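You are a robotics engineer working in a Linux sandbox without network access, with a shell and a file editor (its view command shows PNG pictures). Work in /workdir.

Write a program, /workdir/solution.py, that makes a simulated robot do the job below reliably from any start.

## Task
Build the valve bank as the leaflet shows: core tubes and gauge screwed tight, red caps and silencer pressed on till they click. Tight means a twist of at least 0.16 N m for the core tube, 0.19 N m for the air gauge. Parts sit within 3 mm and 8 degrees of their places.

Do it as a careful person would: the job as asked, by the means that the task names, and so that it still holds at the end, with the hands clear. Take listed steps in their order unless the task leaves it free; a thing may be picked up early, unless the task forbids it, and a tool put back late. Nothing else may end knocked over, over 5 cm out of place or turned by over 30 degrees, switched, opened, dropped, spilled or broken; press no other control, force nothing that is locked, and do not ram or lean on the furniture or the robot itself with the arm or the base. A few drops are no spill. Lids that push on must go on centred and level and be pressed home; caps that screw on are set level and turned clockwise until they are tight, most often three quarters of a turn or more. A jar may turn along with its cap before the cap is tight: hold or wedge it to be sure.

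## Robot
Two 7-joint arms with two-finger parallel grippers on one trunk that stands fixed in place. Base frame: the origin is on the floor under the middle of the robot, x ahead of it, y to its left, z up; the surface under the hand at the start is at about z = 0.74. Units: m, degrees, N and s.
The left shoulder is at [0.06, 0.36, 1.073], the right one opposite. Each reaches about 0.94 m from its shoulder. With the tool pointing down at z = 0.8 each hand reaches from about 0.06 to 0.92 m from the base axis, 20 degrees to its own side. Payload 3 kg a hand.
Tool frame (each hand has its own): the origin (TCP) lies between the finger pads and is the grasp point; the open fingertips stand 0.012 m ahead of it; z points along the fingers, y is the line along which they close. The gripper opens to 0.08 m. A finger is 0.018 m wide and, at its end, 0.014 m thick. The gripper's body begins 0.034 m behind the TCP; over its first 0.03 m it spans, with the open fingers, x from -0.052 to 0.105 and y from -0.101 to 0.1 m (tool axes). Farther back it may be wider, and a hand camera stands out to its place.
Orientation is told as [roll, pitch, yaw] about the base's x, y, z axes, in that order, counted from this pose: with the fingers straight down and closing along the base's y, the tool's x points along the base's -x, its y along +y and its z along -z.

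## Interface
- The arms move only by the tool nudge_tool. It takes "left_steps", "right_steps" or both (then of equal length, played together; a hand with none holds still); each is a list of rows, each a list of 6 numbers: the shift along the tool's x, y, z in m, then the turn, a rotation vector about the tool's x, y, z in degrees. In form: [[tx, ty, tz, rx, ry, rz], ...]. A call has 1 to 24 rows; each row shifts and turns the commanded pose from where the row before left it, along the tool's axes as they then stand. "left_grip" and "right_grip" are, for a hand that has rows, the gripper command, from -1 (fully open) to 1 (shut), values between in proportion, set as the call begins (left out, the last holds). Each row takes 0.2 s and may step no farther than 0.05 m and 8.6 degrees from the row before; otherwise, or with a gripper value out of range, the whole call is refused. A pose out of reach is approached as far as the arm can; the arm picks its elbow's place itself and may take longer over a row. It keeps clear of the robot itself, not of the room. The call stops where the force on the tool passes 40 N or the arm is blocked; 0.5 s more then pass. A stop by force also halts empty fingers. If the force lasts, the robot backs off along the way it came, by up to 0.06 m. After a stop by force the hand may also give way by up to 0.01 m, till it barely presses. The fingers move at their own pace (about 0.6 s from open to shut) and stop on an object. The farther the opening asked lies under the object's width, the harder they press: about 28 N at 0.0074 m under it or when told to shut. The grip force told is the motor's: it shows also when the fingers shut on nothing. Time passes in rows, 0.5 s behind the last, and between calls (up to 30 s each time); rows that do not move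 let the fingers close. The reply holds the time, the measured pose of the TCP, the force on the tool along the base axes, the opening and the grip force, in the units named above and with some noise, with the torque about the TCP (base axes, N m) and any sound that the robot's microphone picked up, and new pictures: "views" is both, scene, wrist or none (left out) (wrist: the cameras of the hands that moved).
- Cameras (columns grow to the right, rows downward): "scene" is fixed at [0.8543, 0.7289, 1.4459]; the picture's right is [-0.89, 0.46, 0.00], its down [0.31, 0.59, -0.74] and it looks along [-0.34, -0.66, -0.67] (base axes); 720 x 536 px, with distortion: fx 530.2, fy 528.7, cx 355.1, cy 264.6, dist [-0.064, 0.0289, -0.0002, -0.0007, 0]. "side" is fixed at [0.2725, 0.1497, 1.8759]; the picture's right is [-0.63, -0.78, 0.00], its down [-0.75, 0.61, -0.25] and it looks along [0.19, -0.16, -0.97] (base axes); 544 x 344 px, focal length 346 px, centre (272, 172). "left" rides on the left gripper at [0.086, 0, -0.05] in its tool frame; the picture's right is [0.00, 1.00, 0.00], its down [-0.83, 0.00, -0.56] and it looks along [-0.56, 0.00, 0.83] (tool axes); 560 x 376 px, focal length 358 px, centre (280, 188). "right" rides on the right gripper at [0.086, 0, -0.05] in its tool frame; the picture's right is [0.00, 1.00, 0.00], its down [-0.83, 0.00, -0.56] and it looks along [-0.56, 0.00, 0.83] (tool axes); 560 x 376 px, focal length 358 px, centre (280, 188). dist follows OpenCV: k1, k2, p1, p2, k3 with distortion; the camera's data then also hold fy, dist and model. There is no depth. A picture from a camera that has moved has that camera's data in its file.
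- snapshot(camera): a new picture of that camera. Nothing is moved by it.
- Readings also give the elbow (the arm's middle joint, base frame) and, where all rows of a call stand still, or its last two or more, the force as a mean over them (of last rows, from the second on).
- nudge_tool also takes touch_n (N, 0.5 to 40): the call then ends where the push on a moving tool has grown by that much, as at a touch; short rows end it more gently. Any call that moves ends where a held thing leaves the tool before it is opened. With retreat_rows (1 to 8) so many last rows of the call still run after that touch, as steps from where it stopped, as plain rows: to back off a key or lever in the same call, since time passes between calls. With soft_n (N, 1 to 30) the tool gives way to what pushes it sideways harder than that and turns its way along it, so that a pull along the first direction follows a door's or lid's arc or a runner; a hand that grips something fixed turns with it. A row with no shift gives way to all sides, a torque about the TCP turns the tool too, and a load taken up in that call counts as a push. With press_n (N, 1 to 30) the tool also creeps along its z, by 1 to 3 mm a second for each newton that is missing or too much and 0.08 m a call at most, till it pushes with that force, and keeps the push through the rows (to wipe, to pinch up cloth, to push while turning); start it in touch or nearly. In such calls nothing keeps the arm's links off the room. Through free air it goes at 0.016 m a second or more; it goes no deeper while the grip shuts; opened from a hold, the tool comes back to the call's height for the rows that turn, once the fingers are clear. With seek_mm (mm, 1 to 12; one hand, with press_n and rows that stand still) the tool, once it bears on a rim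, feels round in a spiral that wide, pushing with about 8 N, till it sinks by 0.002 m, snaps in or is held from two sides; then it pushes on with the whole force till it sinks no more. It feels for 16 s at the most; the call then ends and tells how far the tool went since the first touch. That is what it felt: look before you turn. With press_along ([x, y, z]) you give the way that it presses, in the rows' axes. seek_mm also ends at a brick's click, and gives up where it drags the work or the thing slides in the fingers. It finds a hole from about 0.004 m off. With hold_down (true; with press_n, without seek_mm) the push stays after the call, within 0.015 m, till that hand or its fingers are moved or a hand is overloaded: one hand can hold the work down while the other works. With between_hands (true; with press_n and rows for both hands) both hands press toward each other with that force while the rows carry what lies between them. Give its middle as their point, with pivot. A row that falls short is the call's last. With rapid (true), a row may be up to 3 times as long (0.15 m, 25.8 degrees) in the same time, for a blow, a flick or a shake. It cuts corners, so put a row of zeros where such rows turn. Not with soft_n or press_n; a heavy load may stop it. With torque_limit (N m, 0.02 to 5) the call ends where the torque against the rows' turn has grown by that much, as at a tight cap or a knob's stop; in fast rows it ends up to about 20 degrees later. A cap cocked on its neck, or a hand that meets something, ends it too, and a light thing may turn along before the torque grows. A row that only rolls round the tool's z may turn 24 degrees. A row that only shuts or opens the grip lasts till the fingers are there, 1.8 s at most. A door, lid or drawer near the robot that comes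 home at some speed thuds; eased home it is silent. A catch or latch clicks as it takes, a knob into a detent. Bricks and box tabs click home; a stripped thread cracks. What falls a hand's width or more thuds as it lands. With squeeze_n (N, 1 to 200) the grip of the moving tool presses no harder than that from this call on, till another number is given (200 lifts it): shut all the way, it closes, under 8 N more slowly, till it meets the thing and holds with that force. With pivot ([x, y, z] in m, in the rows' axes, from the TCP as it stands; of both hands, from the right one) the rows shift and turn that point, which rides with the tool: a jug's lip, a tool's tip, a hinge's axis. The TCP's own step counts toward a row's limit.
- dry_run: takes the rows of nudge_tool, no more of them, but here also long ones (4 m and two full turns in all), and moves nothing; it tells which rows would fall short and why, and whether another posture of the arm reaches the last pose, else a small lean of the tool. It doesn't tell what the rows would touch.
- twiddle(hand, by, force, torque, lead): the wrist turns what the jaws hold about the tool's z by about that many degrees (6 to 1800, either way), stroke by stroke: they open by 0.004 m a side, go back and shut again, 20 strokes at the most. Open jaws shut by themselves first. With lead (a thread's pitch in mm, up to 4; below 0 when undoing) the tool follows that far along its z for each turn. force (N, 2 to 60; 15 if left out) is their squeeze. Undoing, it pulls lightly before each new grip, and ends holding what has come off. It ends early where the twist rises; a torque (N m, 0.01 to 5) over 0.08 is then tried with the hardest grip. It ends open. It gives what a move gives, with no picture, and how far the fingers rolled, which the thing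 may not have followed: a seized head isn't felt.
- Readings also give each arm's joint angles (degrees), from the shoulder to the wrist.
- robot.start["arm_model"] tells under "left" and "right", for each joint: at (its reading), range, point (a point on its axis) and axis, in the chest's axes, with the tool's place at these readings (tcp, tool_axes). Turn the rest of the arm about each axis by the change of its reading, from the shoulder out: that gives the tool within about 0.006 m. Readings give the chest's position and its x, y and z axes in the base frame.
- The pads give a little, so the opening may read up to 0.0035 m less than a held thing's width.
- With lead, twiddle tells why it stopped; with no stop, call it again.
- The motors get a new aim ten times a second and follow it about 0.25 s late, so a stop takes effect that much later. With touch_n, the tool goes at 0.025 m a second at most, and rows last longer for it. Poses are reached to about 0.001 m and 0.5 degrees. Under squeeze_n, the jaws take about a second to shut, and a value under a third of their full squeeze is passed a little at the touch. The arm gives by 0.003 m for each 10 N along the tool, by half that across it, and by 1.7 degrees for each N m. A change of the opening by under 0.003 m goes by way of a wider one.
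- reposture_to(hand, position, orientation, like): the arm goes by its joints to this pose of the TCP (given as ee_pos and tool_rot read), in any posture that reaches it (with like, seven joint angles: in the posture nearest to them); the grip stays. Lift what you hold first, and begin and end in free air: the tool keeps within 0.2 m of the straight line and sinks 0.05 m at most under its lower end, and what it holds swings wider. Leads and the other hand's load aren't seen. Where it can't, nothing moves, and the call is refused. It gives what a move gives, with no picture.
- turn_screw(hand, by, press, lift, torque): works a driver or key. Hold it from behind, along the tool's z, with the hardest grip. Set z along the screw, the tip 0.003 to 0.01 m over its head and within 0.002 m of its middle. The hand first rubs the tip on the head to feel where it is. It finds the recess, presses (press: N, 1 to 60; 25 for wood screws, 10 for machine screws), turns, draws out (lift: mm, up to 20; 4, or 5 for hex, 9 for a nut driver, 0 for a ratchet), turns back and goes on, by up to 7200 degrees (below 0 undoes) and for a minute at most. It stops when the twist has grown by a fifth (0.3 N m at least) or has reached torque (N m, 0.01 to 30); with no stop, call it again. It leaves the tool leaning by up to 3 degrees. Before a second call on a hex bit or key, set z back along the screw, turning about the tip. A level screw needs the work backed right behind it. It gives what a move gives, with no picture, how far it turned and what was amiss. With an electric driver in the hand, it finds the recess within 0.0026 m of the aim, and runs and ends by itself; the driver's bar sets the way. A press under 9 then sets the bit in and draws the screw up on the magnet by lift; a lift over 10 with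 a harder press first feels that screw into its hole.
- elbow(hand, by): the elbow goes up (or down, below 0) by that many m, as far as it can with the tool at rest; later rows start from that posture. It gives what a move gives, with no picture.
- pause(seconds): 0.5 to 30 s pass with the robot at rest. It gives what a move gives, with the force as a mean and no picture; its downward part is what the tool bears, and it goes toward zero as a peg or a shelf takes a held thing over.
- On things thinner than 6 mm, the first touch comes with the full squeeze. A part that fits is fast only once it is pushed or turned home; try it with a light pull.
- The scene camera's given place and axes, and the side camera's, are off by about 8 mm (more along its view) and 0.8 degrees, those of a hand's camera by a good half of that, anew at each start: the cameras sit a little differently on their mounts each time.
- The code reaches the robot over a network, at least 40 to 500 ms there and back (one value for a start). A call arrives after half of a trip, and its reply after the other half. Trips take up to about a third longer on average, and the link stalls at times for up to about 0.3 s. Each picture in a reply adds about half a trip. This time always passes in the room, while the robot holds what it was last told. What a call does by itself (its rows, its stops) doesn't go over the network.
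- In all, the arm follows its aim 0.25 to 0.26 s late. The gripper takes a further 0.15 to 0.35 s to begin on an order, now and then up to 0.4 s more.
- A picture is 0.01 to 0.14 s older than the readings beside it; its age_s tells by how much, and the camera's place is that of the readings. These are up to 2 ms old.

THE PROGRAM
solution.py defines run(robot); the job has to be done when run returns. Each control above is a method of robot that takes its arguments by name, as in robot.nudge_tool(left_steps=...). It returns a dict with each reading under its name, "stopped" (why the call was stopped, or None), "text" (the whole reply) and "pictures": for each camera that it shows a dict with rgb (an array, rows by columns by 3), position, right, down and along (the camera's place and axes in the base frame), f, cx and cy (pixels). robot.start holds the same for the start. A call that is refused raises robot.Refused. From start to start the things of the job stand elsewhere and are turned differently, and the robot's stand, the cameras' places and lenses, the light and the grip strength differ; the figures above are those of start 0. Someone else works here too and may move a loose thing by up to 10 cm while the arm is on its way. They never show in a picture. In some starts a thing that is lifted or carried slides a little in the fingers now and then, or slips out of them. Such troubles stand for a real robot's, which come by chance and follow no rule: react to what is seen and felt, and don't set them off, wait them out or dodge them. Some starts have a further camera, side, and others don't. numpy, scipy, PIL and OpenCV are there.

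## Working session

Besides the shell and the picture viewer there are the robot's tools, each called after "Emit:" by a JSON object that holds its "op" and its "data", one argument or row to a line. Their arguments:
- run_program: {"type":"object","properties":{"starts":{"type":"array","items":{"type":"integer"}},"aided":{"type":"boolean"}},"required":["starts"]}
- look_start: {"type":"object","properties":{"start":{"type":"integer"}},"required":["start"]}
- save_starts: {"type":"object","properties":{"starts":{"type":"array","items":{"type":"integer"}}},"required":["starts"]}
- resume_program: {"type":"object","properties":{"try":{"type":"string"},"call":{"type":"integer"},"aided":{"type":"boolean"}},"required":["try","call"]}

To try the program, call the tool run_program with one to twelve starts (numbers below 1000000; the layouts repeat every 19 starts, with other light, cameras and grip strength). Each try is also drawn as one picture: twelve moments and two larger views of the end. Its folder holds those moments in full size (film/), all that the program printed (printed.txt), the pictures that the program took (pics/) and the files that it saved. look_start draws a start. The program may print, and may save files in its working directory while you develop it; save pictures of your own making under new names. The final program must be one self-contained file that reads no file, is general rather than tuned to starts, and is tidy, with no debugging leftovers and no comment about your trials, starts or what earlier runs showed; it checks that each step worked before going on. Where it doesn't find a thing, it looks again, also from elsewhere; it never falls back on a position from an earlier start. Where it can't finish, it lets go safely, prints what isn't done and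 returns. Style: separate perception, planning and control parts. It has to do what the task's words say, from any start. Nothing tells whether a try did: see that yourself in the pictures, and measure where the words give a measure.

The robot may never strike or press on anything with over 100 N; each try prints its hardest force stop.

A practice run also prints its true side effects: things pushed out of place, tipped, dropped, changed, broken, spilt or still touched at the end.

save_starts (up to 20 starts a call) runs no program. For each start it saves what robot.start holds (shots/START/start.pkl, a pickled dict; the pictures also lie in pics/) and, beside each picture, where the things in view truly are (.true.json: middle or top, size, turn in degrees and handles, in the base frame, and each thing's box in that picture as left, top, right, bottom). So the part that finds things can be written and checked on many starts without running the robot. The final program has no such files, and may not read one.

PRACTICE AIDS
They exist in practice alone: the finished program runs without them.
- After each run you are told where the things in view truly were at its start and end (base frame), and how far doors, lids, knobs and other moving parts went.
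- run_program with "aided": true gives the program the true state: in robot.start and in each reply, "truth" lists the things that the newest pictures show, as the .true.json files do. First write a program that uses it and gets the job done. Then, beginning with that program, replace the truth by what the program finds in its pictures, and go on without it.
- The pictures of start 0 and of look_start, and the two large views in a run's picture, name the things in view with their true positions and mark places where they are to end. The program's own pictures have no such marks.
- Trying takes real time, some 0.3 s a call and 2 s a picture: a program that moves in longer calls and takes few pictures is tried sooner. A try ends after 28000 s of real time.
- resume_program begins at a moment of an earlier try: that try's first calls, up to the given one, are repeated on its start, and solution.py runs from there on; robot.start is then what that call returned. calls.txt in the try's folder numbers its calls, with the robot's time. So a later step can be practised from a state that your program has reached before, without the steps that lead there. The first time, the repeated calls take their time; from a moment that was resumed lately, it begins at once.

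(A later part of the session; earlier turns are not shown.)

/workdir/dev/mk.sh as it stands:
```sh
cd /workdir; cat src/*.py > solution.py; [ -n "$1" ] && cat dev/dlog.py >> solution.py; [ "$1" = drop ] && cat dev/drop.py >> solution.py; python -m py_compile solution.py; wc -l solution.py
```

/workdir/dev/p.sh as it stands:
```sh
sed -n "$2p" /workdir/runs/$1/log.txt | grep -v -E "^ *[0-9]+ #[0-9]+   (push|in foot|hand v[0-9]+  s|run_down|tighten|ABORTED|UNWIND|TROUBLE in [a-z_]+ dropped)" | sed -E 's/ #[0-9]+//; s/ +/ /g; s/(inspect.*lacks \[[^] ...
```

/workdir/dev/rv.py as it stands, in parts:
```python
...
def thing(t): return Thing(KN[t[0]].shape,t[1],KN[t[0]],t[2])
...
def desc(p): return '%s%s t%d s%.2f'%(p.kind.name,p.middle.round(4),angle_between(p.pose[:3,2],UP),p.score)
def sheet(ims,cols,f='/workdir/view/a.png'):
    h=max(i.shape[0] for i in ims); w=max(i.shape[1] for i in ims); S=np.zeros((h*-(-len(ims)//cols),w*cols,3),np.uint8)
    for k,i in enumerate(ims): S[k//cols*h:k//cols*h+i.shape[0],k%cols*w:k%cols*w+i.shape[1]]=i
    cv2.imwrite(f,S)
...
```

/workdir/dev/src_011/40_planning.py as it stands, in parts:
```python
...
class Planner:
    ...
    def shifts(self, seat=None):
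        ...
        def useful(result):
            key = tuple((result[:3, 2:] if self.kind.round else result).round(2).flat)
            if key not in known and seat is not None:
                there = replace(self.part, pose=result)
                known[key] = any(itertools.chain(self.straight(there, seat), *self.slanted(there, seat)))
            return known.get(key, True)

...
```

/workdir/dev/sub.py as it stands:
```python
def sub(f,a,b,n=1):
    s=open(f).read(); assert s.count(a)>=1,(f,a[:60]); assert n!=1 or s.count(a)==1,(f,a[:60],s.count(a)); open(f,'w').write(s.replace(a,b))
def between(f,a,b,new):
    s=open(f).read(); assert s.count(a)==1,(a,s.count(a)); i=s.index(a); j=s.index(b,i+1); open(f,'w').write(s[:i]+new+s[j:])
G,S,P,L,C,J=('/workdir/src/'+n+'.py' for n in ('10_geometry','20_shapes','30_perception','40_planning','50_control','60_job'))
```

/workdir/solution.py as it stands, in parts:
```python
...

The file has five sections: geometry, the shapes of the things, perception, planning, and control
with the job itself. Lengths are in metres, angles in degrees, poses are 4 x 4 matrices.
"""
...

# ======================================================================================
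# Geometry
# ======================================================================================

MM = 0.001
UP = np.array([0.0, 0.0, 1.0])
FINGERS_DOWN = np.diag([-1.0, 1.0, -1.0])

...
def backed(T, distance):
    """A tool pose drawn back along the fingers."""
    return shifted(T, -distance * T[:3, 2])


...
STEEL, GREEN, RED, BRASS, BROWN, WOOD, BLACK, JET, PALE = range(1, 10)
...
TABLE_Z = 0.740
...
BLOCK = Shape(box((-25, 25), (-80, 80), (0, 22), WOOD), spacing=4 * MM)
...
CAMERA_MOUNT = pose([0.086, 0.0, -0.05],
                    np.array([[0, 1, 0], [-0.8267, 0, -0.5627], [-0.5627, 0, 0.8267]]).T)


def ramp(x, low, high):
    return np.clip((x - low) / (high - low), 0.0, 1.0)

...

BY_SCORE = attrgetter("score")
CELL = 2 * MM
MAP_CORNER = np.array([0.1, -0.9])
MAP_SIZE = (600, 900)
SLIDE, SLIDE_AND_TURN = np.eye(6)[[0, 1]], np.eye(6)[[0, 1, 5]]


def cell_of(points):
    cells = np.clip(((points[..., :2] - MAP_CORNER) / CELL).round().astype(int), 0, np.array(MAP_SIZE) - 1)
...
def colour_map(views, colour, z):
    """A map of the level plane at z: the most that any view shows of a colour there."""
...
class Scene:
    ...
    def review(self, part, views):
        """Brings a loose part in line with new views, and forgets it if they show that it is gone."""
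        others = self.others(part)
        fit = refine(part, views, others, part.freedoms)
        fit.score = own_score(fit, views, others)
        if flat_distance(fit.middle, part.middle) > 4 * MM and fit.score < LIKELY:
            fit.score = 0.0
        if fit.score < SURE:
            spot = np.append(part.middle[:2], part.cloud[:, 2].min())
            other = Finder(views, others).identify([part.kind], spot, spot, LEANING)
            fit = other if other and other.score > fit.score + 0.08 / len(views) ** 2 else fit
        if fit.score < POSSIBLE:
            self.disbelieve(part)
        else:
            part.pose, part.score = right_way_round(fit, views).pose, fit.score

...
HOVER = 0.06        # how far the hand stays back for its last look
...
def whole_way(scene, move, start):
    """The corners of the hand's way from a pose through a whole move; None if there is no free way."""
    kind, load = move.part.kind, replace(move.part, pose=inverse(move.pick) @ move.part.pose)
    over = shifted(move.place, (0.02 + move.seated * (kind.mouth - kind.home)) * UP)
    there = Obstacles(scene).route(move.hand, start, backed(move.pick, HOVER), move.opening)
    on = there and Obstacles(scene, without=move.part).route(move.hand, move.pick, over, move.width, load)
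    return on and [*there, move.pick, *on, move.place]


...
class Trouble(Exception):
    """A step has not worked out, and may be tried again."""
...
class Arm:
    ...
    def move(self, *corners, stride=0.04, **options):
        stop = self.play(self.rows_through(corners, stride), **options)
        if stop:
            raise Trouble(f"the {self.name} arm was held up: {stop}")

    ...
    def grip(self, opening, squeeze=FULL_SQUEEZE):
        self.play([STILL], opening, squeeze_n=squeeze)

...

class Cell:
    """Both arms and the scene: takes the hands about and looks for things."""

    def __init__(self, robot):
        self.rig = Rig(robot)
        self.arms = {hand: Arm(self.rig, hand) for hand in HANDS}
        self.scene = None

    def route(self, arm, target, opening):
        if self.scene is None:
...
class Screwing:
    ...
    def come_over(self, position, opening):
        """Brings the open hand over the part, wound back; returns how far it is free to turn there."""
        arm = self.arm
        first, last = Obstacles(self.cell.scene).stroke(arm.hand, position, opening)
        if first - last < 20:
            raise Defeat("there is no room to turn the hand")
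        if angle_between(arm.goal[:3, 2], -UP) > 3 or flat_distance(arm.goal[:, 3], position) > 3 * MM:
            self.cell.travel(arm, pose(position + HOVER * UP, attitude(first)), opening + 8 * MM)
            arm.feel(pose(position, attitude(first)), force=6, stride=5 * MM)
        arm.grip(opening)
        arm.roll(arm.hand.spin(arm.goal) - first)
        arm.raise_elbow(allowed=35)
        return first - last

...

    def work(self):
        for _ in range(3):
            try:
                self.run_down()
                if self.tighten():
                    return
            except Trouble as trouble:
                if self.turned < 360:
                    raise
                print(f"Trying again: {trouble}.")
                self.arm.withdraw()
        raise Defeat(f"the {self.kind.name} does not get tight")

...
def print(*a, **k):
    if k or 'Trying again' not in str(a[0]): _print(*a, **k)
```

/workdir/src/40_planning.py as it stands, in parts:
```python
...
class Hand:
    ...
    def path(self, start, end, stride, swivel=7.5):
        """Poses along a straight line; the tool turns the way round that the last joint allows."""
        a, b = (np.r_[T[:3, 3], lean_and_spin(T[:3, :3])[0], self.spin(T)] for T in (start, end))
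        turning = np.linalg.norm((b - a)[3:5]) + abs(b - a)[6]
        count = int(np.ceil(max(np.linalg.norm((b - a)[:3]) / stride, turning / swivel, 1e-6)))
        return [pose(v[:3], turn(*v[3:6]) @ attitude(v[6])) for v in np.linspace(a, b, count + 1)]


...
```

```bash
cd /workdir && F='grep -v -E "check|inspect|aim v[0-9]+ corr.*\) s"'; (W=165 sh dev/p.sh 018_start146 71,108; W=165 sh dev/p.sh 018_start148 62,72;  W=165 sh dev/p.sh 018_start148 96,104; W=165 sh dev/p.sh 018_start147 300,316) | eval $F; grep -E "^(614|615) " runs/018_start148/replies.txt | cut -c1-200
```

```text
 869 DROP plunger row 9 of 16 hand m(0 90 120) ['m(203 -21 6) tilt 90 yaw 166.0']
 869 TROUBLE in insert dop
 890 NEW plunger(0.8188 0.0601 0.7458) t90 s0.64 TRUE d=(2.2 -1.1 0.2) tilt 90 yaw 166.0
 947 MOVE plunger(0.8216 0.0597 0.7458) t90 s0.70 left [0.819 0.060 0.756 y-13 p-22] o0.054 -> [0.430 0.002 0.756 y-90 p-22] TABLE c10.3 cpu 8
 954 aim v80 corr (0.0 0.0) plunger(0.8190 0.0597 0.7458) t90 s0.64 TRUE d=(2.0 -0.7 0.2) tilt 90 yaw 166.0
 954 TROUBLE in aim the fingers have no room at the plunger
1002 MOVE plunger(0.8212 0.0597 0.7458) t90 s0.65 left [0.818 0.060 0.757 y166 p35] o0.054 -> [0.430 -0.003 0.757 y-90 p35] TABLE c10.8 cpu 7
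1018 TROUBLE in take the fingers met something on their way to the plunger
1075 MOVE plunger(0.8215 0.0597 0.7458) t90 s0.65 left [0.820 0.059 0.756 y15 p-20] o0.046 -> [0.430 0.002 0.756 y-75 p-20] ROUGH c11.4 cpu 12
1082 aim v88 corr (0.0 0.0) plunger(0.8211 0.0593 0.7458) t90 s0.65 TRUE d=(-0.1 -0.3 0.2) tilt 90 yaw 166.0
1082 TROUBLE in aim the fingers have no room at the plunger
1110 NO MOVE cpu 11
1169 RECONSIDERED plunger 
1183 MOVE plunger(0.8218 0.0597 0.7458) t90 s0.72 left [0.818 0.060 0.757 y166 p35] o0.054 -> [0.430 -0.003 0.757 y-90 p35] TABLE c11.1 cpu 8
1216 set plunger(0.4302 -0.0001 0.7458) t90 s0.92 TRUE d=(0.8 -0.9 0.2) tilt 90 yaw -90.0 
1252 MOVE plunger(0.4306 -0.0014 0.7458) t90 s0.76 right [0.444 -0.001 0.756 y-180 p-22] o0.028 -> [0.375 -0.032 0.773 y60 p65] TABLE c6.4 
1283 set plunger(0.3696 -0.0405 0.7588) t0 s0.75 TRUE d=(0.4 1.5 0.2) tilt 0 yaw 161.0 
1314 MOVE plunger(0.3702 -0.0397 0.7588) t0 s0.77 left [0.370 -0.040 0.776 y-100 p0] o0.028 -> [0.618 0.170 0.804 y-60 p0] seat c0.0 

 925 set plunger(0.4319 0.0989 0.7458) t89 s0.92 TRUE d=(-1.9 -1.9 0.2) tilt 90 yaw -150.0 
 960 MOVE plunger(0.4300 0.0976 0.7458) t89 s0.79 right [0.431 0.095 0.756 y121 p-25] o0.028 -> [0.380 -0.160 0.763 y0 p59] TABLE c16.4 
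 989 STOP stopped in row 1 (right hand): the held thing left the tool; 
 990 TROUBLE in carry the right arm was held up: stopped in row 1 (right hand): the held thing left the tool; 
1014 NEW plunger(0.3555 -0.0741 0.7458) t90 s0.69 TRUE d=(-0.5 0.1 0.2) tilt 90 yaw -54.0
1014 MOVE plunger(0.3555 -0.0741 0.7458) t90 s0.69 right [0.345 -0.082 0.756 y37 p-22] o0.028 -> [0.380 -0.160 0.773 y0 p65] TABLE c8.5 cpu 7

1262 NEW plunger(0.6886 -0.2971 0.7588) t0 s0.65 TRUE d=(0.4 0.1 0.2) tilt 0 yaw 145.0
1262 MOVE plunger(0.6886 -0.2971 0.7588) t0 s0.65 right [0.689 -0.297 0.776 y50 p0] o0.028 -> [0.568 -0.160 0.804 y60 p0] seat c-4.2 
1311 MOVE core tube(0.6002 0.2604 0.7668) t0 s0.80 left [0.600 0.260 0.775 y-60 p0] o0.033 -> [0.568 -0.040 0.811 y45 p0] seat c-6.0 

4134 DROP cap row 4 of 27 hand m(216 341 134) ['m(244 381 7) tilt 0 yaw 36.0']
4134 TROUBLE in insert dop
4155 NEW cap(0.8117 0.3606 0.7470) t0 s0.98 TRUE d=(0.3 0.4 0.0) tilt 0 yaw 36.0
4155 MOVE cap(0.8117 0.3606 0.7470) t0 s0.98 left [0.812 0.361 0.753 y-70 p0] o0.040 -> [0.568 0.010 0.836 y-90 p0] seat c2.0 
4190 NO MOVE 
4201 NEW silencer(0.5860 0.3861 0.7484) t93 s0.71 TRUE d=(-0.0 -0.1 -0.4) tilt 92 yaw 79.0
4201 RECONSIDERED silencer 

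614 dry left {'stopped': None, 'left hand would fall short': 'row 1, 2 (row 1: the arm would meet the other arm; short by 0.079 m and 0.0 degrees; another posture of the arm reaches the last pose)'} l
615 t=1485.5 left n=11 {} p=[0.3793 -0.1501 0.9002] r=[-0.4 67.1 -150.2] F=[-0.9 0.1 -0.8] T=[-0.03 0.01 0.01] gap=0.0331 gf=0.1 el=1.2755 q=[93.1 37.7 -21.6 104.6 -53.9 73.5 -43.8] left hand out of r
```

```bash
cd /workdir && python - <<'E'
exec(open('/workdir/dev/sub.py').read())
sub(L,"return on and [*there, move.pick, *on, move.place]","return on and [*there, move.pick, *on, move.place, backed(move.place, HOVER)]")
sub(J,'''                    arm.grip(opening)
                    raise Trouble(f"the {self.kind.name} is not on its seat")''','''                    arm.grip(opening)
                    self.turned = 0.0
                    raise Trouble(f"the {self.kind.name} is not on its seat")''')
sub(J,"                if self.turned < 360:\n","                if not self.turned:\n")
sub(J,"    def work(self):\n",'''    def work(self):
        """Runs the part down and tightens it; once it is in its thread, it keeps at it after a trouble."""
''')
sub(J,"\nclass Cell:",'''
# ======================================================================================
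# The job
# ======================================================================================


class Cell:''')
sub(G,'''The file has five sections: geometry, the shapes of the things, perception, planning, and control
with the job itself. Lengths''','''The file has six sections: geometry, the shapes of the things, perception, planning, control, and the
job, which ties them together. Lengths''')
sub(P,'''BY_SCORE = attrgetter("score")
CELL = 2 * MM
MAP_CORNER = np.array([0.1, -0.9])
MAP_SIZE = (600, 900)
SLIDE, SLIDE_AND_TURN = np.eye(6)[[0, 1]], np.eye(6)[[0, 1, 5]]


''','')
sub(P,'''[-0.5627, 0, 0.8267]]).T)
''','''[-0.5627, 0, 0.8267]]).T)
CELL, MAP_CORNER, MAP_SIZE = 2 * MM, np.array([0.1, -0.9]), (600, 900)      # the grid of the table's maps
SLIDE, SLIDE_AND_TURN = np.eye(6)[[0, 1]], np.eye(6)[[0, 1, 5]]             # freedoms of a fit
BY_SCORE = attrgetter("score")
''')
E
sh dev/mk.sh; awk 'length>120{print FILENAME": "FNR": "$0}' src/*.py; python -m pyflakes solution.py 2>&1 | head; head -8 solution.py
```

```text
2122 solution.py
src/30_perception.py: 77:         return depth > 30 * MM and (abs(uv - self.centre) < self.centre + 0.5 * thing.shape.radius * self.focal / depth).all()
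src/30_perception.py: 560:         wood = np.uint8(colour_map(views, WOOD, TABLE_Z + 0.022) * (1 - colour_map(views, GREEN, TABLE_Z + 0.022)) > 0.5)
src/40_planning.py: 260:             hold = min((side * facing[gripped & (side * y > (side * y[gripped]).max() - 1 * MM)]).max() for side in (-1, 1))
src/40_planning.py: 353:             key, there = tuple((result[:3, 2:] if self.kind.round else result).round(2).flat), replace(self.part, pose=result)
python3.13: No module named pyflakes
"""Builds the valve bank of the leaflet with two arms and their hand cameras.

The file has six sections: geometry, the shapes of the things, perception, planning, control, and the
job, which ties them together. Lengths are in metres, angles in degrees, poses are 4 x 4 matrices.
"""
import copy
import heapq
import itertools
```

```bash
cd /workdir && python - <<'E'
exec(open('/workdir/dev/sub.py').read())
sub(P,'''        return depth > 30 * MM and (abs(uv - self.centre) < self.centre + 0.5 * thing.shape.radius * self.focal / depth).all()''',
'''        margin = 0.5 * thing.shape.radius * self.focal / depth
        return depth > 30 * MM and (abs(uv - self.centre) < self.centre + margin).all()''')
sub(P,'''        wood = np.uint8(colour_map(views, WOOD, TABLE_Z + 0.022) * (1 - colour_map(views, GREEN, TABLE_Z + 0.022)) > 0.5)''',
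'''        top = TABLE_Z + BLOCK.corners[:, 2].max()
        wood = np.uint8(colour_map(views, WOOD, top) * (1 - colour_map(views, GREEN, top)) > 0.5)''')
sub(L,'''            hold = min((side * facing[gripped & (side * y > (side * y[gripped]).max() - 1 * MM)]).max() for side in (-1, 1))
''','''            hold = min(facing[gripped & (y > y[gripped].max() - 1 * MM)].max(),
                       -facing[gripped & (y < y[gripped].min() + 1 * MM)].min())
''')
sub(L,'''            key, there = tuple((result[:3, 2:] if self.kind.round else result).round(2).flat), replace(self.part, pose=result)
''','''            key = tuple((result[:3, 2:] if self.kind.round else result).round(2).flat)
            there = replace(self.part, pose=result)
''')
sub(P,'''            fit = other if other and other.score > fit.score + 0.08 / len(views) ** 2 else fit
''','''            margin = 0.08 / len(views) ** 2     # one view alone is easily misled
            fit = other if other and other.score > fit.score + margin else fit
''')
E
sh dev/mk.sh; python - <<'E'
import ast,re,collections
s=open('/workdir/solution.py').read(); t=ast.parse(s)
names=collections.Counter(re.findall(r'[A-Za-z_]\w*',s))
defs=set()
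for n in ast.walk(t):
    if isinstance(n,(ast.FunctionDef,ast.ClassDef)): defs.add(n.name)
    elif isinstance(n,ast.Name) and isinstance(n.ctx,ast.Store): defs.add(n.id)
    elif isinstance(n,ast.Attribute) and isinstance(n.ctx,ast.Store): defs.add(n.attr)
    elif isinstance(n,ast.alias): defs.add((n.asname or n.name))
    elif isinstance(n,ast.arg): defs.add(n.arg)
print([d for d in defs if names[d]<2]); print([ (i+1,l) for i,l in enumerate(s.split('\n')) if len(l)>120]); print(re.findall(r'open\(|truth|pickle',s))
E
grep -n "#" solution.py | grep -v "# ===" | cut -c1-170
```

```text
2127 solution.py
['__post_init__']
[]
[]
21:# Geometry
199:# The things
281:    telltale: int           # the colour that gives it away
282:    rests: tuple            # the directions in it that can be up, the most useful first
283:    lean: float             # how far off upright it may be let go; 0 if it topples too easily
285:    seats: tuple            # its places along the manifold
286:    mouth: float            # the height at which it first meets its seat
287:    entered: float          # the height under which it has passed every ledge
288:    home: float             # the height at which it is fitted
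289:    travel: float = 0.0     # the last of the way, which it goes by being screwed or pressed
292:    hollow: bool = False    # whether only the hole in its foot tells its ends apart
324:PAD = 6 * MM        # from the TCP to the middle of the pads' hold
325:TIPS = 13 * MM      # from the TCP to the shut fingers' tips
326:PALM = 34 * MM      # from the TCP back to the gripper's body
345:# Perception
349:SURE, LIKELY, POSSIBLE = 0.66, 0.45, 0.3        # scores of a fit
350:STANDING, LYING, LEANING = range(3)             # efforts of a search
353:CELL, MAP_CORNER, MAP_SIZE = 2 * MM, np.array([0.1, -0.9]), (600, 900)      # the grid of the table's maps
354:SLIDE, SLIDE_AND_TURN = np.eye(6)[[0, 1]], np.eye(6)[[0, 1, 5]]             # freedoms of a fit
928:            if colour == JET:       # the manifold's shadows look black too; there only a full patch counts
1006:            margin = 0.08 / len(views) ** 2     # one view alone is easily misled
1072:# Planning
1075:HOVER = 0.06        # how far the hand stays back for its last look
1077:STROKE = 130        # how far the last joint is turned from its middle, either way
1078:FOLDED, STRETCHED = 0.215, 0.719        # the least and the most from the shoulder to the wrist
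1079:TRUNK = 0.24        # how far the back of the hand has to stay from the robot's axis
1082:LEANS = ((0, 0), (-20, 0), (20, 0), (40, 0), (0, -12), (0, 12))     # pitch and roll of rough grasps
1499:# Control
1678:# The job
```

Emit:
{"op": "run_program", "data": {
  "starts": [200,201,202,203,204,205,206,207,208,209]
}}

```text
start 200: the program ran to its end; ended at 1464 s after 841 calls; force stops 0; side effects: none; picture: runs/019_start200/film.png
truly, at the start (base frame, m): valve plunger middle [0.798, 0.086, 0.759], turned -132.0 degrees; valve coil middle [0.792, -0.003, 0.757], turned -155.0 degrees; valve plunger middle [0.615, 0.513, 0.759], turned -25.0 degrees; valve coil middle [0.777, 0.44, 0.757], turned 163.0 degrees; valve plunger middle [0.857, -0.404, 0.759], turned 12.0 degrees; valve coil middle [0.786, -0.106, 0.757], turned 16.0 degrees; valve plunger middle [0.876, -0.233, 0.759], turned -41.0 degrees; valve coil middle [0.584, -0.173, 0.757], turned 171.0 degrees; core tube middle [0.737, 0.568, 0.767], turned -172.0 degrees; coil cap middle [0.734, 0.268, 0.747], turned 124.0 degrees; core tube middle [0.816, 0.254, 0.767], turned -170.0 degrees; coil cap middle [0.837, 0.155, 0.747], turned 59.0 degrees; core tube middle [0.66, -0.37, 0.767], turned -127.0 degrees; coil cap middle [0.861, -0.276, 0.747], turned -38.0 degrees; core tube middle [0.676, -0.251, 0.767], turned -49.0 degrees; coil cap middle [0.623, -0.316, 0.747], turned 66.0 degrees
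truly, at the end (base frame, m): valve coil middle [0.69, 0.06, 0.805], turned -90.0 degrees; valve plunger middle [0.668, 0.12, 0.787], turned -53.0 degrees; valve coil middle [0.69, 0.12, 0.805], turned -90.0 degrees; valve plunger middle [0.668, -0.06, 0.787], turned 43.0 degrees; valve coil middle [0.69, 0.0, 0.805], turned -90.0 degrees; valve coil middle [0.69, -0.06, 0.805], turned -90.0 degrees; core tube middle [0.668, 0.12, 0.803], turned -73.0 degrees; coil cap middle [0.668, 0.12, 0.83], turned 84.0 degrees; core tube middle [0.668, 0.06, 0.803], turned -50.0 degrees; coil cap middle [0.668, 0.06, 0.83], turned 0.0 degrees; core tube middle [0.668, -0.06, 0.803], turned 38.0 degrees; coil cap middle [0.668, 0.0, 0.83], turned 32.0 degrees; core tube middle [0.668, 0.0, 0.803], turned 112.0 degrees; coil cap middle [0.668, -0.06, 0.83], turned 106.0 degrees; air gauge middle [0.668, -0.12, 0.788], turned 40.0 degrees; exhaust silencer middle [0.668, 0.18, 0.786], turned 104.0 degrees
Trying again: the coil is not where it was thought to be.
The valve bank is built.

start 201: the program ran to its end; ended at 1218 s after 720 calls; force stops 0; side effects: none; picture: runs/019_start201/film.png
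truly, at the start (base frame, m): valve plunger middle [0.524, 0.357, 0.759], turned 61.0 degrees; valve coil middle [0.704, 0.377, 0.757], turned 32.0 degrees; valve plunger middle [0.625, 0.428, 0.759], turned -115.0 degrees; valve coil middle [0.739, 0.084, 0.757], turned -25.0 degrees; valve plunger middle [0.53, -0.392, 0.759], turned 129.0 degrees; valve coil middle [0.479, 0.079, 0.757], turned 30.0 degrees; valve plunger middle [0.721, 0.015, 0.759], turned 29.0 degrees; valve coil middle [0.733, -0.341, 0.757], turned -107.0 degrees; core tube middle [0.834, 0.372, 0.767], turned -90.0 degrees; coil cap middle [0.572, 0.501, 0.747], turned -48.0 degrees; core tube middle [0.735, 0.216, 0.767], turned 166.0 degrees; coil cap middle [0.845, 0.305, 0.747], turned 48.0 degrees; core tube middle [0.771, -0.044, 0.767], turned 148.0 degrees; coil cap middle [0.782, -0.402, 0.747], turned 53.0 degrees; core tube middle [0.717, -0.491, 0.767], turned 148.0 degrees; coil cap middle [0.772, -0.121, 0.747], turned -94.0 degrees
truly, at the end (base frame, m): valve plunger middle [0.618, 0.06, 0.787], turned 26.0 degrees; valve coil middle [0.64, 0.121, 0.805], turned -90.0 degrees; valve plunger middle [0.618, 0.12, 0.787], turned 170.0 degrees; valve coil middle [0.64, 0.0, 0.805], turned -90.0 degrees; valve plunger middle [0.618, -0.059, 0.787], turned 164.0 degrees; valve coil middle [0.64, 0.06, 0.805], turned -90.0 degrees; valve coil middle [0.64, -0.06, 0.805], turned -90.0 degrees; core tube middle [0.618, 0.12, 0.803], turned 20.0 degrees; coil cap middle [0.618, 0.12, 0.83], turned -108.0 degrees; core tube middle [0.618, 0.06, 0.803], turned -79.0 degrees; coil cap middle [0.618, 0.06, 0.83], turned 9.0 degrees; core tube middle [0.618, 0.0, 0.803], turned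 -23.0 degrees; coil cap middle [0.618, -0.06, 0.83], turned 104.0 degrees; core tube middle [0.618, -0.06, 0.803], turned -22.0 degrees; coil cap middle [0.618, 0.0, 0.83], turned -13.0 degrees; air gauge middle [0.618, -0.12, 0.788], turned -117.0 degrees
Trying again: the left arm was held up: stopped in row 7 (left hand): the held thing left the tool; the commanded pose is now the measured one.
The valve bank is built.

start 202: the program ran to its end; ended at 1375 s after 751 calls; force stops 0; side effects: none; picture: runs/019_start202/film.png
truly, at the start (base frame, m): valve plunger middle [0.629, 0.419, 0.759], turned -61.0 degrees; valve coil middle [0.437, 0.239, 0.757], turned 27.0 degrees; valve plunger middle [0.655, 0.173, 0.759], turned -52.0 degrees; valve coil middle [0.717, 0.009, 0.757], turned -72.0 degrees; valve plunger middle [0.697, -0.116, 0.759], turned 134.0 degrees; valve coil middle [0.618, -0.271, 0.757], turned 72.0 degrees; valve plunger middle [0.63, -0.518, 0.759], turned 126.0 degrees; valve coil middle [0.391, -0.245, 0.757], turned -64.0 degrees; core tube middle [0.692, 0.451, 0.767], turned 29.0 degrees; coil cap middle [0.881, 0.321, 0.747], turned 21.0 degrees; core tube middle [0.671, 0.285, 0.767], turned 157.0 degrees; coil cap middle [0.576, 0.426, 0.747], turned -118.0 degrees; core tube middle [0.66, -0.343, 0.767], turned 78.0 degrees; coil cap middle [0.591, -0.382, 0.747], turned 134.0 degrees; core tube middle [0.624, -0.455, 0.767], turned 91.0 degrees; coil cap middle [0.764, -0.266, 0.747], turned 82.0 degrees
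truly, at the end (base frame, m): valve plunger middle [0.568, 0.07, 0.787], turned -96.0 degrees; valve coil middle [0.59, 0.07, 0.805], turned -90.0 degrees; valve coil middle [0.59, 0.01, 0.805], turned -89.0 degrees; valve plunger middle [0.568, -0.05, 0.787], turned 138.0 degrees; valve coil middle [0.59, -0.11, 0.805], turned -90.0 degrees; valve plunger middle [0.568, -0.11, 0.787], turned 171.0 degrees; valve coil middle [0.59, -0.05, 0.805], turned -90.0 degrees; core tube middle [0.568, 0.07, 0.803], turned 138.0 degrees; coil cap middle [0.568, 0.01, 0.83], turned -50.0 degrees; core tube middle [0.568, 0.01, 0.803], turned -98.0 degrees; coil cap middle [0.568, 0.07, 0.83], turned -168.0 degrees; core tube middle [0.568, -0.05, 0.803], turned -112.0 degrees; coil cap middle [0.568, -0.11, 0.83], turned -156.0 degrees; core tube middle [0.568, -0.11, 0.803], turned -108.0 degrees; coil cap middle [0.568, -0.05, 0.83], turned 132.0 degrees; air gauge middle [0.568, -0.17, 0.788], turned -90.0 degrees
Trying again: the right arm was held up: stopped in row 7 (right hand): the held thing left the tool; the commanded pose is now the measured one.
The valve bank is built.

start 203: the program ran to its end; ended at 1373 s after 818 calls; force stops 1, the hardest at 40 N; side effects: none; picture: runs/019_start203/film.png
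truly, at the start (base frame, m): valve plunger middle [0.525, 0.498, 0.759], turned 67.0 degrees; valve coil middle [0.593, 0.593, 0.757], turned 45.0 degrees; valve plunger middle [0.718, 0.403, 0.746], turned -177.0 degrees; valve coil middle [0.676, 0.347, 0.757], turned 46.0 degrees; valve plunger middle [0.764, 0.041, 0.759], turned -115.0 degrees; valve coil middle [0.683, -0.139, 0.757], turned -35.0 degrees; valve plunger middle [0.665, -0.274, 0.759], turned 28.0 degrees; valve coil middle [0.658, -0.352, 0.757], turned 179.0 degrees; core tube middle [0.786, 0.187, 0.767], turned -123.0 degrees; coil cap middle [0.718, 0.453, 0.747], turned -76.0 degrees; core tube middle [0.745, 0.601, 0.767], turned 73.0 degrees; coil cap middle [0.78, 0.516, 0.747], turned -16.0 degrees; core tube middle [0.401, -0.304, 0.767], turned 132.0 degrees; coil cap middle [0.831, -0.346, 0.747], turned -8.0 degrees; core tube middle [0.711, -0.265, 0.767], turned 55.0 degrees; coil cap middle [0.494, -0.154, 0.747], turned -168.0 degrees
truly, at the end (base frame, m): valve coil middle [0.64, 0.17, 0.805], turned -90.0 degrees; valve plunger middle [0.618, 0.05, 0.787], turned -101.0 degrees; valve coil middle [0.64, 0.11, 0.805], turned -90.0 degrees; valve coil middle [0.64, 0.05, 0.805], turned -90.0 degrees; valve coil middle [0.64, -0.01, 0.805], turned -90.0 degrees; coil cap middle [0.618, 0.11, 0.83], turned -126.0 degrees; core tube middle [0.618, 0.17, 0.803], turned 173.0 degrees; coil cap middle [0.618, 0.17, 0.83], turned -76.0 degrees; core tube middle [0.618, -0.01, 0.803], turned -57.0 degrees; core tube middle [0.618, 0.05, 0.803], turned -132.0 degrees; coil cap middle [0.618, 0.05, 0.83], turned -168.0 degrees; air gauge middle [0.618, -0.07, 0.788], turned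 -62.0 degrees; exhaust silencer middle [0.618, 0.23, 0.786], turned -86.0 degrees; plunger block middle [0.583, 0.4, 0.751], turned -90.0 degrees
Trying again: the fingers met something on their way to the cap.
The valve bank is built.

start 204: the program ran to its end; ended at 1339 s after 715 calls; force stops 0; side effects: none; picture: runs/019_start204/film.png
truly, at the start (base frame, m): valve plunger middle [0.761, 0.417, 0.759], turned 149.0 degrees; valve coil middle [0.631, 0.465, 0.757], turned -179.0 degrees; valve plunger middle [0.505, 0.054, 0.759], turned 59.0 degrees; valve coil middle [0.387, 0.098, 0.757], turned -20.0 degrees; valve plunger middle [0.456, 0.046, 0.759], turned -39.0 degrees; valve coil middle [0.617, -0.265, 0.757], turned -83.0 degrees; valve plunger middle [0.655, -0.367, 0.759], turned 172.0 degrees; valve coil middle [0.424, -0.075, 0.757], turned -6.0 degrees; core tube middle [0.716, 0.165, 0.767], turned 33.0 degrees; coil cap middle [0.493, 0.501, 0.747], turned -2.0 degrees; core tube middle [0.563, 0.416, 0.767], turned 95.0 degrees; coil cap middle [0.778, 0.365, 0.747], turned 20.0 degrees; core tube middle [0.688, -0.185, 0.767], turned -130.0 degrees; coil cap middle [0.606, -0.384, 0.747], turned 142.0 degrees; core tube middle [0.764, -0.42, 0.767], turned -85.0 degrees; coil cap middle [0.572, -0.578, 0.747], turned -152.0 degrees
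truly, at the end (base frame, m): valve plunger middle [0.568, 0.07, 0.787], turned 118.0 degrees; valve coil middle [0.59, 0.07, 0.805], turned -90.0 degrees; valve coil middle [0.59, 0.01, 0.805], turned -90.0 degrees; valve plunger middle [0.568, -0.05, 0.787], turned -49.0 degrees; valve coil middle [0.59, -0.11, 0.805], turned -90.0 degrees; valve plunger middle [0.568, -0.11, 0.787], turned -149.0 degrees; valve coil middle [0.59, -0.05, 0.805], turned -90.0 degrees; coil cap middle [0.568, 0.07, 0.83], turned -60.0 degrees; core tube middle [0.568, 0.07, 0.803], turned -148.0 degrees; coil cap middle [0.568, 0.01, 0.83], turned -31.0 degrees; core tube middle [0.568, -0.05, 0.803], turned 28.0 degrees; coil cap middle [0.568, -0.05, 0.83], turned -167.0 degrees; core tube middle [0.568, -0.11, 0.803], turned 81.0 degrees; coil cap middle [0.568, -0.11, 0.83], turned -81.0 degrees; air gauge middle [0.568, -0.17, 0.788], turned -26.0 degrees; exhaust silencer middle [0.568, 0.13, 0.786], turned 46.0 degrees
Trying again: the coil is not where it was thought to be.
The valve bank is built.

start 205: the program ran to its end; ended at 1332 s after 722 calls; force stops 0; side effects: none; picture: runs/019_start205/film.png
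truly, at the start (base frame, m): valve plunger middle [0.705, 0.153, 0.759], turned 132.0 degrees; valve coil middle [0.43, 0.255, 0.757], turned 147.0 degrees; valve plunger middle [0.504, -0.023, 0.759], turned 162.0 degrees; valve coil middle [0.362, -0.006, 0.757], turned -3.0 degrees; valve plunger middle [0.763, -0.397, 0.759], turned 137.0 degrees; valve coil middle [0.698, -0.232, 0.757], turned -158.0 degrees; valve plunger middle [0.536, -0.173, 0.767], turned 67.0 degrees; valve coil middle [0.657, -0.532, 0.757], turned -140.0 degrees; core tube middle [0.778, 0.293, 0.767], turned 173.0 degrees; coil cap middle [0.601, 0.392, 0.747], turned -59.0 degrees; core tube middle [0.6, 0.261, 0.767], turned 167.0 degrees; coil cap middle [0.705, 0.209, 0.747], turned 154.0 degrees; core tube middle [0.38, -0.315, 0.767], turned -51.0 degrees; coil cap middle [0.761, -0.313, 0.747], turned -163.0 degrees; core tube middle [0.704, -0.36, 0.767], turned 46.0 degrees; coil cap middle [0.682, -0.43, 0.747], turned 55.0 degrees
truly, at the end (base frame, m): valve coil middle [0.59, 0.02, 0.805], turned -90.0 degrees; valve coil middle [0.59, -0.04, 0.805], turned -90.0 degrees; valve plunger middle [0.568, -0.16, 0.787], turned 160.0 degrees; valve coil middle [0.59, -0.099, 0.805], turned -90.0 degrees; valve coil middle [0.59, -0.16, 0.805], turned -90.0 degrees; core tube middle [0.568, 0.02, 0.803], turned -81.0 degrees; coil cap middle [0.568, 0.02, 0.83], turned -108.0 degrees; core tube middle [0.568, -0.04, 0.803], turned -79.0 degrees; coil cap middle [0.568, -0.04, 0.83], turned 120.0 degrees; core tube middle [0.568, -0.1, 0.803], turned 104.0 degrees; coil cap middle [0.568, -0.1, 0.83], turned -123.0 degrees; core tube middle [0.568, -0.16, 0.803], turned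 176.0 degrees; coil cap middle [0.568, -0.16, 0.83], turned 105.0 degrees; air gauge middle [0.568, -0.22, 0.788], turned -104.0 degrees; exhaust silencer middle [0.568, 0.08, 0.786], turned 126.0 degrees; plunger block middle [0.533, -0.39, 0.751], turned -90.0 degrees
Trying again: the core tube is not where it was thought to be.
The valve bank is built.

start 206: the program ran to its end; ended at 1307 s after 691 calls; force stops 0; side effects: none; picture: runs/019_start206/film.png
truly, at the start (base frame, m): valve plunger middle [0.514, 0.142, 0.759], turned 88.0 degrees; valve coil middle [0.416, 0.389, 0.757], turned -164.0 degrees; valve plunger middle [0.701, 0.144, 0.759], turned -80.0 degrees; valve coil middle [0.614, 0.461, 0.757], turned -37.0 degrees; valve plunger middle [0.573, -0.357, 0.759], turned -61.0 degrees; valve coil middle [0.632, -0.439, 0.757], turned -106.0 degrees; valve plunger middle [0.731, -0.087, 0.759], turned -140.0 degrees; valve coil middle [0.377, -0.07, 0.757], turned 31.0 degrees; core tube middle [0.72, 0.308, 0.767], turned -39.0 degrees; coil cap middle [0.717, 0.395, 0.747], turned -129.0 degrees; core tube middle [0.802, 0.458, 0.767], turned 65.0 degrees; coil cap middle [0.756, 0.081, 0.747], turned -175.0 degrees; core tube middle [0.679, -0.226, 0.767], turned 0.0 degrees; coil cap middle [0.708, -0.035, 0.747], turned 146.0 degrees; core tube middle [0.688, 0.049, 0.767], turned 66.0 degrees; coil cap middle [0.638, -0.146, 0.747], turned 101.0 degrees
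truly, at the end (base frame, m): valve plunger middle [0.568, 0.11, 0.787], turned 12.0 degrees; valve coil middle [0.59, 0.11, 0.805], turned -90.0 degrees; valve coil middle [0.59, 0.17, 0.805], turned -90.0 degrees; valve plunger middle [0.568, -0.01, 0.787], turned -35.0 degrees; valve coil middle [0.59, -0.01, 0.805], turned -90.0 degrees; valve plunger middle [0.568, 0.05, 0.787], turned -120.0 degrees; valve coil middle [0.59, 0.05, 0.805], turned -90.0 degrees; core tube middle [0.568, 0.11, 0.803], turned 82.0 degrees; coil cap middle [0.568, 0.17, 0.83], turned -178.0 degrees; core tube middle [0.568, 0.17, 0.803], turned 174.0 degrees; coil cap middle [0.568, 0.11, 0.83], turned 124.0 degrees; core tube middle [0.568, -0.01, 0.803], turned 160.0 degrees; coil cap middle [0.568, 0.05, 0.83], turned 97.0 degrees; core tube middle [0.568, 0.05, 0.803], turned -155.0 degrees; coil cap middle [0.568, -0.01, 0.83], turned 91.0 degrees; air gauge middle [0.568, -0.07, 0.788], turned 73.0 degrees
The valve bank is built.

start 207: the program ran to its end; ended at 1490 s after 843 calls; force stops 0; side effects: none; picture: runs/019_start207/film.png
truly, at the start (base frame, m): valve plunger middle [0.834, 0.36, 0.759], turned 93.0 degrees; valve coil middle [0.777, 0.223, 0.757], turned 74.0 degrees; valve plunger middle [0.814, 0.403, 0.759], turned -133.0 degrees; valve coil middle [0.79, -0.03, 0.757], turned 98.0 degrees; valve plunger middle [0.566, -0.286, 0.759], turned -144.0 degrees; valve coil middle [0.547, -0.42, 0.757], turned 71.0 degrees; valve plunger middle [0.599, -0.027, 0.759], turned -13.0 degrees; valve coil middle [0.762, -0.305, 0.757], turned -143.0 degrees; core tube middle [0.894, 0.398, 0.767], turned 61.0 degrees; coil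 cap middle [0.496, 0.067, 0.747], turned -42.0 degrees; core tube middle [0.697, 0.456, 0.767], turned 180.0 degrees; coil cap middle [0.694, 0.339, 0.747], turned 49.0 degrees; core tube middle [0.894, -0.343, 0.767], turned 32.0 degrees; coil cap middle [0.703, -0.566, 0.747], turned 157.0 degrees; core tube middle [0.705, -0.493, 0.767], turned 1.0 degrees; coil cap middle [0.845, -0.151, 0.747], turned 172.0 degrees
truly, at the end (base frame, m): valve plunger middle [0.668, 0.01, 0.787], turned 56.0 degrees; valve coil middle [0.69, 0.07, 0.805], turned -90.0 degrees; valve plunger middle [0.668, 0.07, 0.787], turned -168.0 degrees; valve coil middle [0.69, 0.01, 0.805], turned -89.0 degrees; valve plunger middle [0.668, -0.11, 0.787], turned -133.0 degrees; valve coil middle [0.69, -0.109, 0.805], turned -90.0 degrees; valve plunger middle [0.668, -0.05, 0.787], turned -18.0 degrees; valve coil middle [0.69, -0.049, 0.805], turned -90.0 degrees; core tube middle [0.668, 0.01, 0.803], turned -59.0 degrees; coil cap middle [0.668, 0.01, 0.83], turned -52.0 degrees; core tube middle [0.668, 0.07, 0.803], turned -69.0 degrees; coil cap middle [0.668, 0.07, 0.83], turned -12.0 degrees; core tube middle [0.668, -0.05, 0.803], turned -132.0 degrees; coil cap middle [0.668, -0.11, 0.83], turned -145.0 degrees; core tube middle [0.668, -0.11, 0.803], turned 175.0 degrees; coil cap middle [0.668, -0.05, 0.83], turned -127.0 degrees
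Trying again: the coil is not where it was thought to be.
The valve bank is built.

start 208: the program ran to its end; ended at 1260 s after 758 calls; force stops 0; side effects: none; picture: runs/019_start208/film.png
truly, at the start (base frame, m): valve plunger middle [0.652, 0.025, 0.759], turned 39.0 degrees; valve coil middle [0.703, -0.08, 0.757], turned 173.0 degrees; valve plunger middle [0.429, 0.317, 0.759], turned 85.0 degrees; valve coil middle [0.693, 0.4, 0.757], turned 177.0 degrees; valve plunger middle [0.472, -0.388, 0.759], turned -132.0 degrees; valve coil middle [0.692, -0.273, 0.757], turned -8.0 degrees; valve plunger middle [0.812, -0.485, 0.759], turned -72.0 degrees; valve coil middle [0.78, -0.337, 0.757], turned 168.0 degrees; core tube middle [0.398, 0.02, 0.767], turned -38.0 degrees; coil cap middle [0.761, 0.233, 0.747], turned -112.0 degrees; core tube middle [0.598, 0.212, 0.767], turned 82.0 degrees; coil cap middle [0.446, 0.301, 0.747], turned -144.0 degrees; core tube middle [0.549, -0.576, 0.767], turned 10.0 degrees; coil cap middle [0.837, -0.491, 0.747], turned 49.0 degrees; core tube middle [0.894, -0.396, 0.767], turned 107.0 degrees; coil cap middle [0.663, -0.408, 0.747], turned 81.0 degrees
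truly, at the end (base frame, m): valve coil middle [0.59, -0.09, 0.805], turned -90.0 degrees; valve coil middle [0.59, -0.03, 0.805], turned -90.0 degrees; valve coil middle [0.59, -0.15, 0.805], turned -90.0 degrees; valve coil middle [0.59, -0.21, 0.805], turned -90.0 degrees; core tube middle [0.568, -0.09, 0.803], turned 113.0 degrees; coil cap middle [0.568, -0.09, 0.83], turned -143.0 degrees; core tube middle [0.568, -0.03, 0.803], turned -165.0 degrees; coil cap middle [0.568, -0.03, 0.83], turned 176.0 degrees; core tube middle [0.568, -0.21, 0.803], turned -167.0 degrees; coil cap middle [0.568, -0.21, 0.83], turned 100.0 degrees; core tube middle [0.568, -0.15, 0.803], turned -57.0 degrees; coil cap middle [0.568, -0.15, 0.83], turned 130.0 degrees; air gauge middle [0.568, -0.27, 0.788], turned 143.0 degrees; exhaust silencer middle [0.568, 0.03, 0.786], turned -152.0 degrees; plunger block middle [0.56, -0.443, 0.751], turned -91.0 degrees
Trying again: the core tube is not where it was thought to be.
The valve bank is built.

start 209: the program ran to its end; ended at 1472 s after 849 calls; force stops 1, the hardest at 40 N; side effects: none; picture: runs/019_start209/film.png
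truly, at the start (base frame, m): valve plunger middle [0.451, 0.153, 0.759], turned -157.0 degrees; valve coil middle [0.439, 0.07, 0.757], turned -147.0 degrees; valve plunger middle [0.545, 0.445, 0.759], turned 30.0 degrees; valve coil middle [0.672, 0.038, 0.757], turned 108.0 degrees; valve plunger middle [0.477, -0.382, 0.759], turned -117.0 degrees; valve coil middle [0.676, -0.044, 0.757], turned 34.0 degrees; valve plunger middle [0.457, -0.181, 0.759], turned -121.0 degrees; valve coil middle [0.442, -0.061, 0.757], turned -77.0 degrees; core tube middle [0.403, 0.15, 0.767], turned -141.0 degrees; coil cap middle [0.697, 0.133, 0.747], turned -126.0 degrees; core tube middle [0.672, 0.435, 0.767], turned -53.0 degrees; coil cap middle [0.634, 0.384, 0.747], turned 8.0 degrees; core tube middle [0.711, -0.169, 0.767], turned 17.0 degrees; coil cap middle [0.387, -0.351, 0.747], turned 133.0 degrees; core tube middle [0.801, -0.415, 0.767], turned -140.0 degrees; coil cap middle [0.577, -0.497, 0.747], turned 113.0 degrees
truly, at the end (base frame, m): valve coil middle [0.59, 0.07, 0.805], turned -90.0 degrees; valve plunger middle [0.568, 0.07, 0.787], turned -1.0 degrees; valve coil middle [0.59, -0.05, 0.805], turned -90.0 degrees; valve coil middle [0.59, -0.11, 0.805], turned -90.0 degrees; core tube middle [0.568, 0.01, 0.803], turned -6.0 degrees; core tube middle [0.568, 0.07, 0.803], turned 57.0 degrees; coil cap middle [0.568, 0.07, 0.83], turned -42.0 degrees; core tube middle [0.568, -0.05, 0.803], turned -174.0 degrees; coil cap middle [0.568, -0.05, 0.83], turned 171.0 degrees; core tube middle [0.568, -0.11, 0.803], turned 25.0 degrees; coil cap middle [0.568, -0.11, 0.83], turned 173.0 degrees; air gauge middle [0.568, -0.17, 0.788], turned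 -94.0 degrees; exhaust silencer middle [0.568, 0.13, 0.786], turned -133.0 degrees; plunger block middle [0.533, -0.34, 0.751], turned -90.0 degrees; plunger block middle [0.533, 0.3, 0.751], turned -90.0 degrees
Trying again: the left arm was held up: stopped in row 7 (left hand): the held thing left the tool; the commanded pose is now the measured one.
Trying again: the right arm was held up: stopped in row 9 (right hand): the held thing left the tool; the commanded pose is now the measured one.
Trying again: the air gauge does not go into its seat.
The valve bank is built.
```

```bash
cd /workdir; cp -r src /tmp/src_019; ls runs/019_start200; ls runs/019_start200/film | head -20
```

```text
calls.txt
film
film.png
pics
printed.txt
solution.py
00_0s.png
01_38s.png
02_89s.png
03_150s.png
04_213s.png
05_349s.png
06_483s.png
07_750s.png
08_876s.png
09_1026s.png
10_1266s.png
11_1464s.png
```

View /workdir/runs/019_start209/film.png

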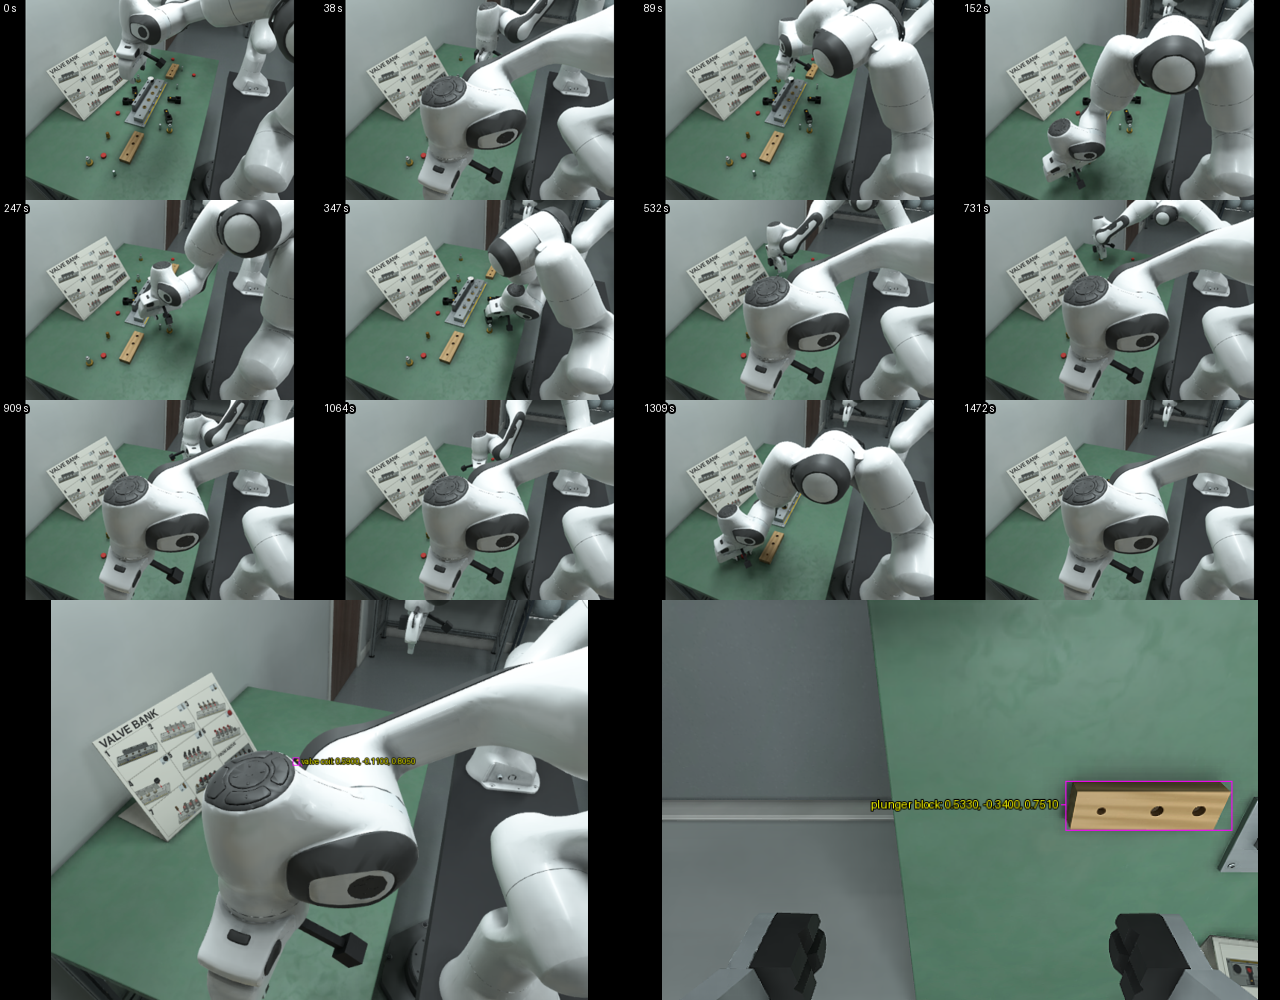

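```bash
cd /workdir && python -c "
import cv2,glob
print(cv2.imread('runs/019_start209/film.png').shape, cv2.imread(glob.glob('runs/019_start209/film/11*')[0]).shape)"; ls runs/019_start209/pics | wc -l; ls runs/019_start209/pics | tail -3; sed -n '200,201p' runs/019_start209/calls.txt | cut -c1-300
```

```text
(1000, 1280, 3) (400, 640, 3)
216
898_left.png
908_left.json
908_left.png
200 322.0 s dry_run
201 327.4 s nudge_tool
```

```bash
cd /workdir && cat > dev/last.py <<'E'
# last.py PREFIX [k]: the k-th last picture of each run
import sys,glob,cv2,numpy as np,os
ims=[]; k=int(sys.argv[2]) if len(sys.argv)>2 else 1
for r in sorted(glob.glob(f'/workdir/runs/{sys.argv[1]}*')):
    f=sorted(glob.glob(r+'/pics/*.png'),key=lambda f:int(os.path.basename(f).split('_')[0]))[-k]
    im=cv2.resize(cv2.imread(f),None,fx=0.75,fy=0.75,interpolation=cv2.INTER_AREA); cv2.putText(im,r[-3:],(5,22),0,0.8,(0,255,255),2); ims.append(im)
c=4; ims+=[ims[0]*0]*(-len(ims)%c); cv2.imwrite('/workdir/view/a.png',np.vstack([np.hstack(ims[i:i+c]) for i in range(0,len(ims),c)]))
E
python dev/last.py 019; sh dev/mk.sh log
```

```text
2241 solution.py
```

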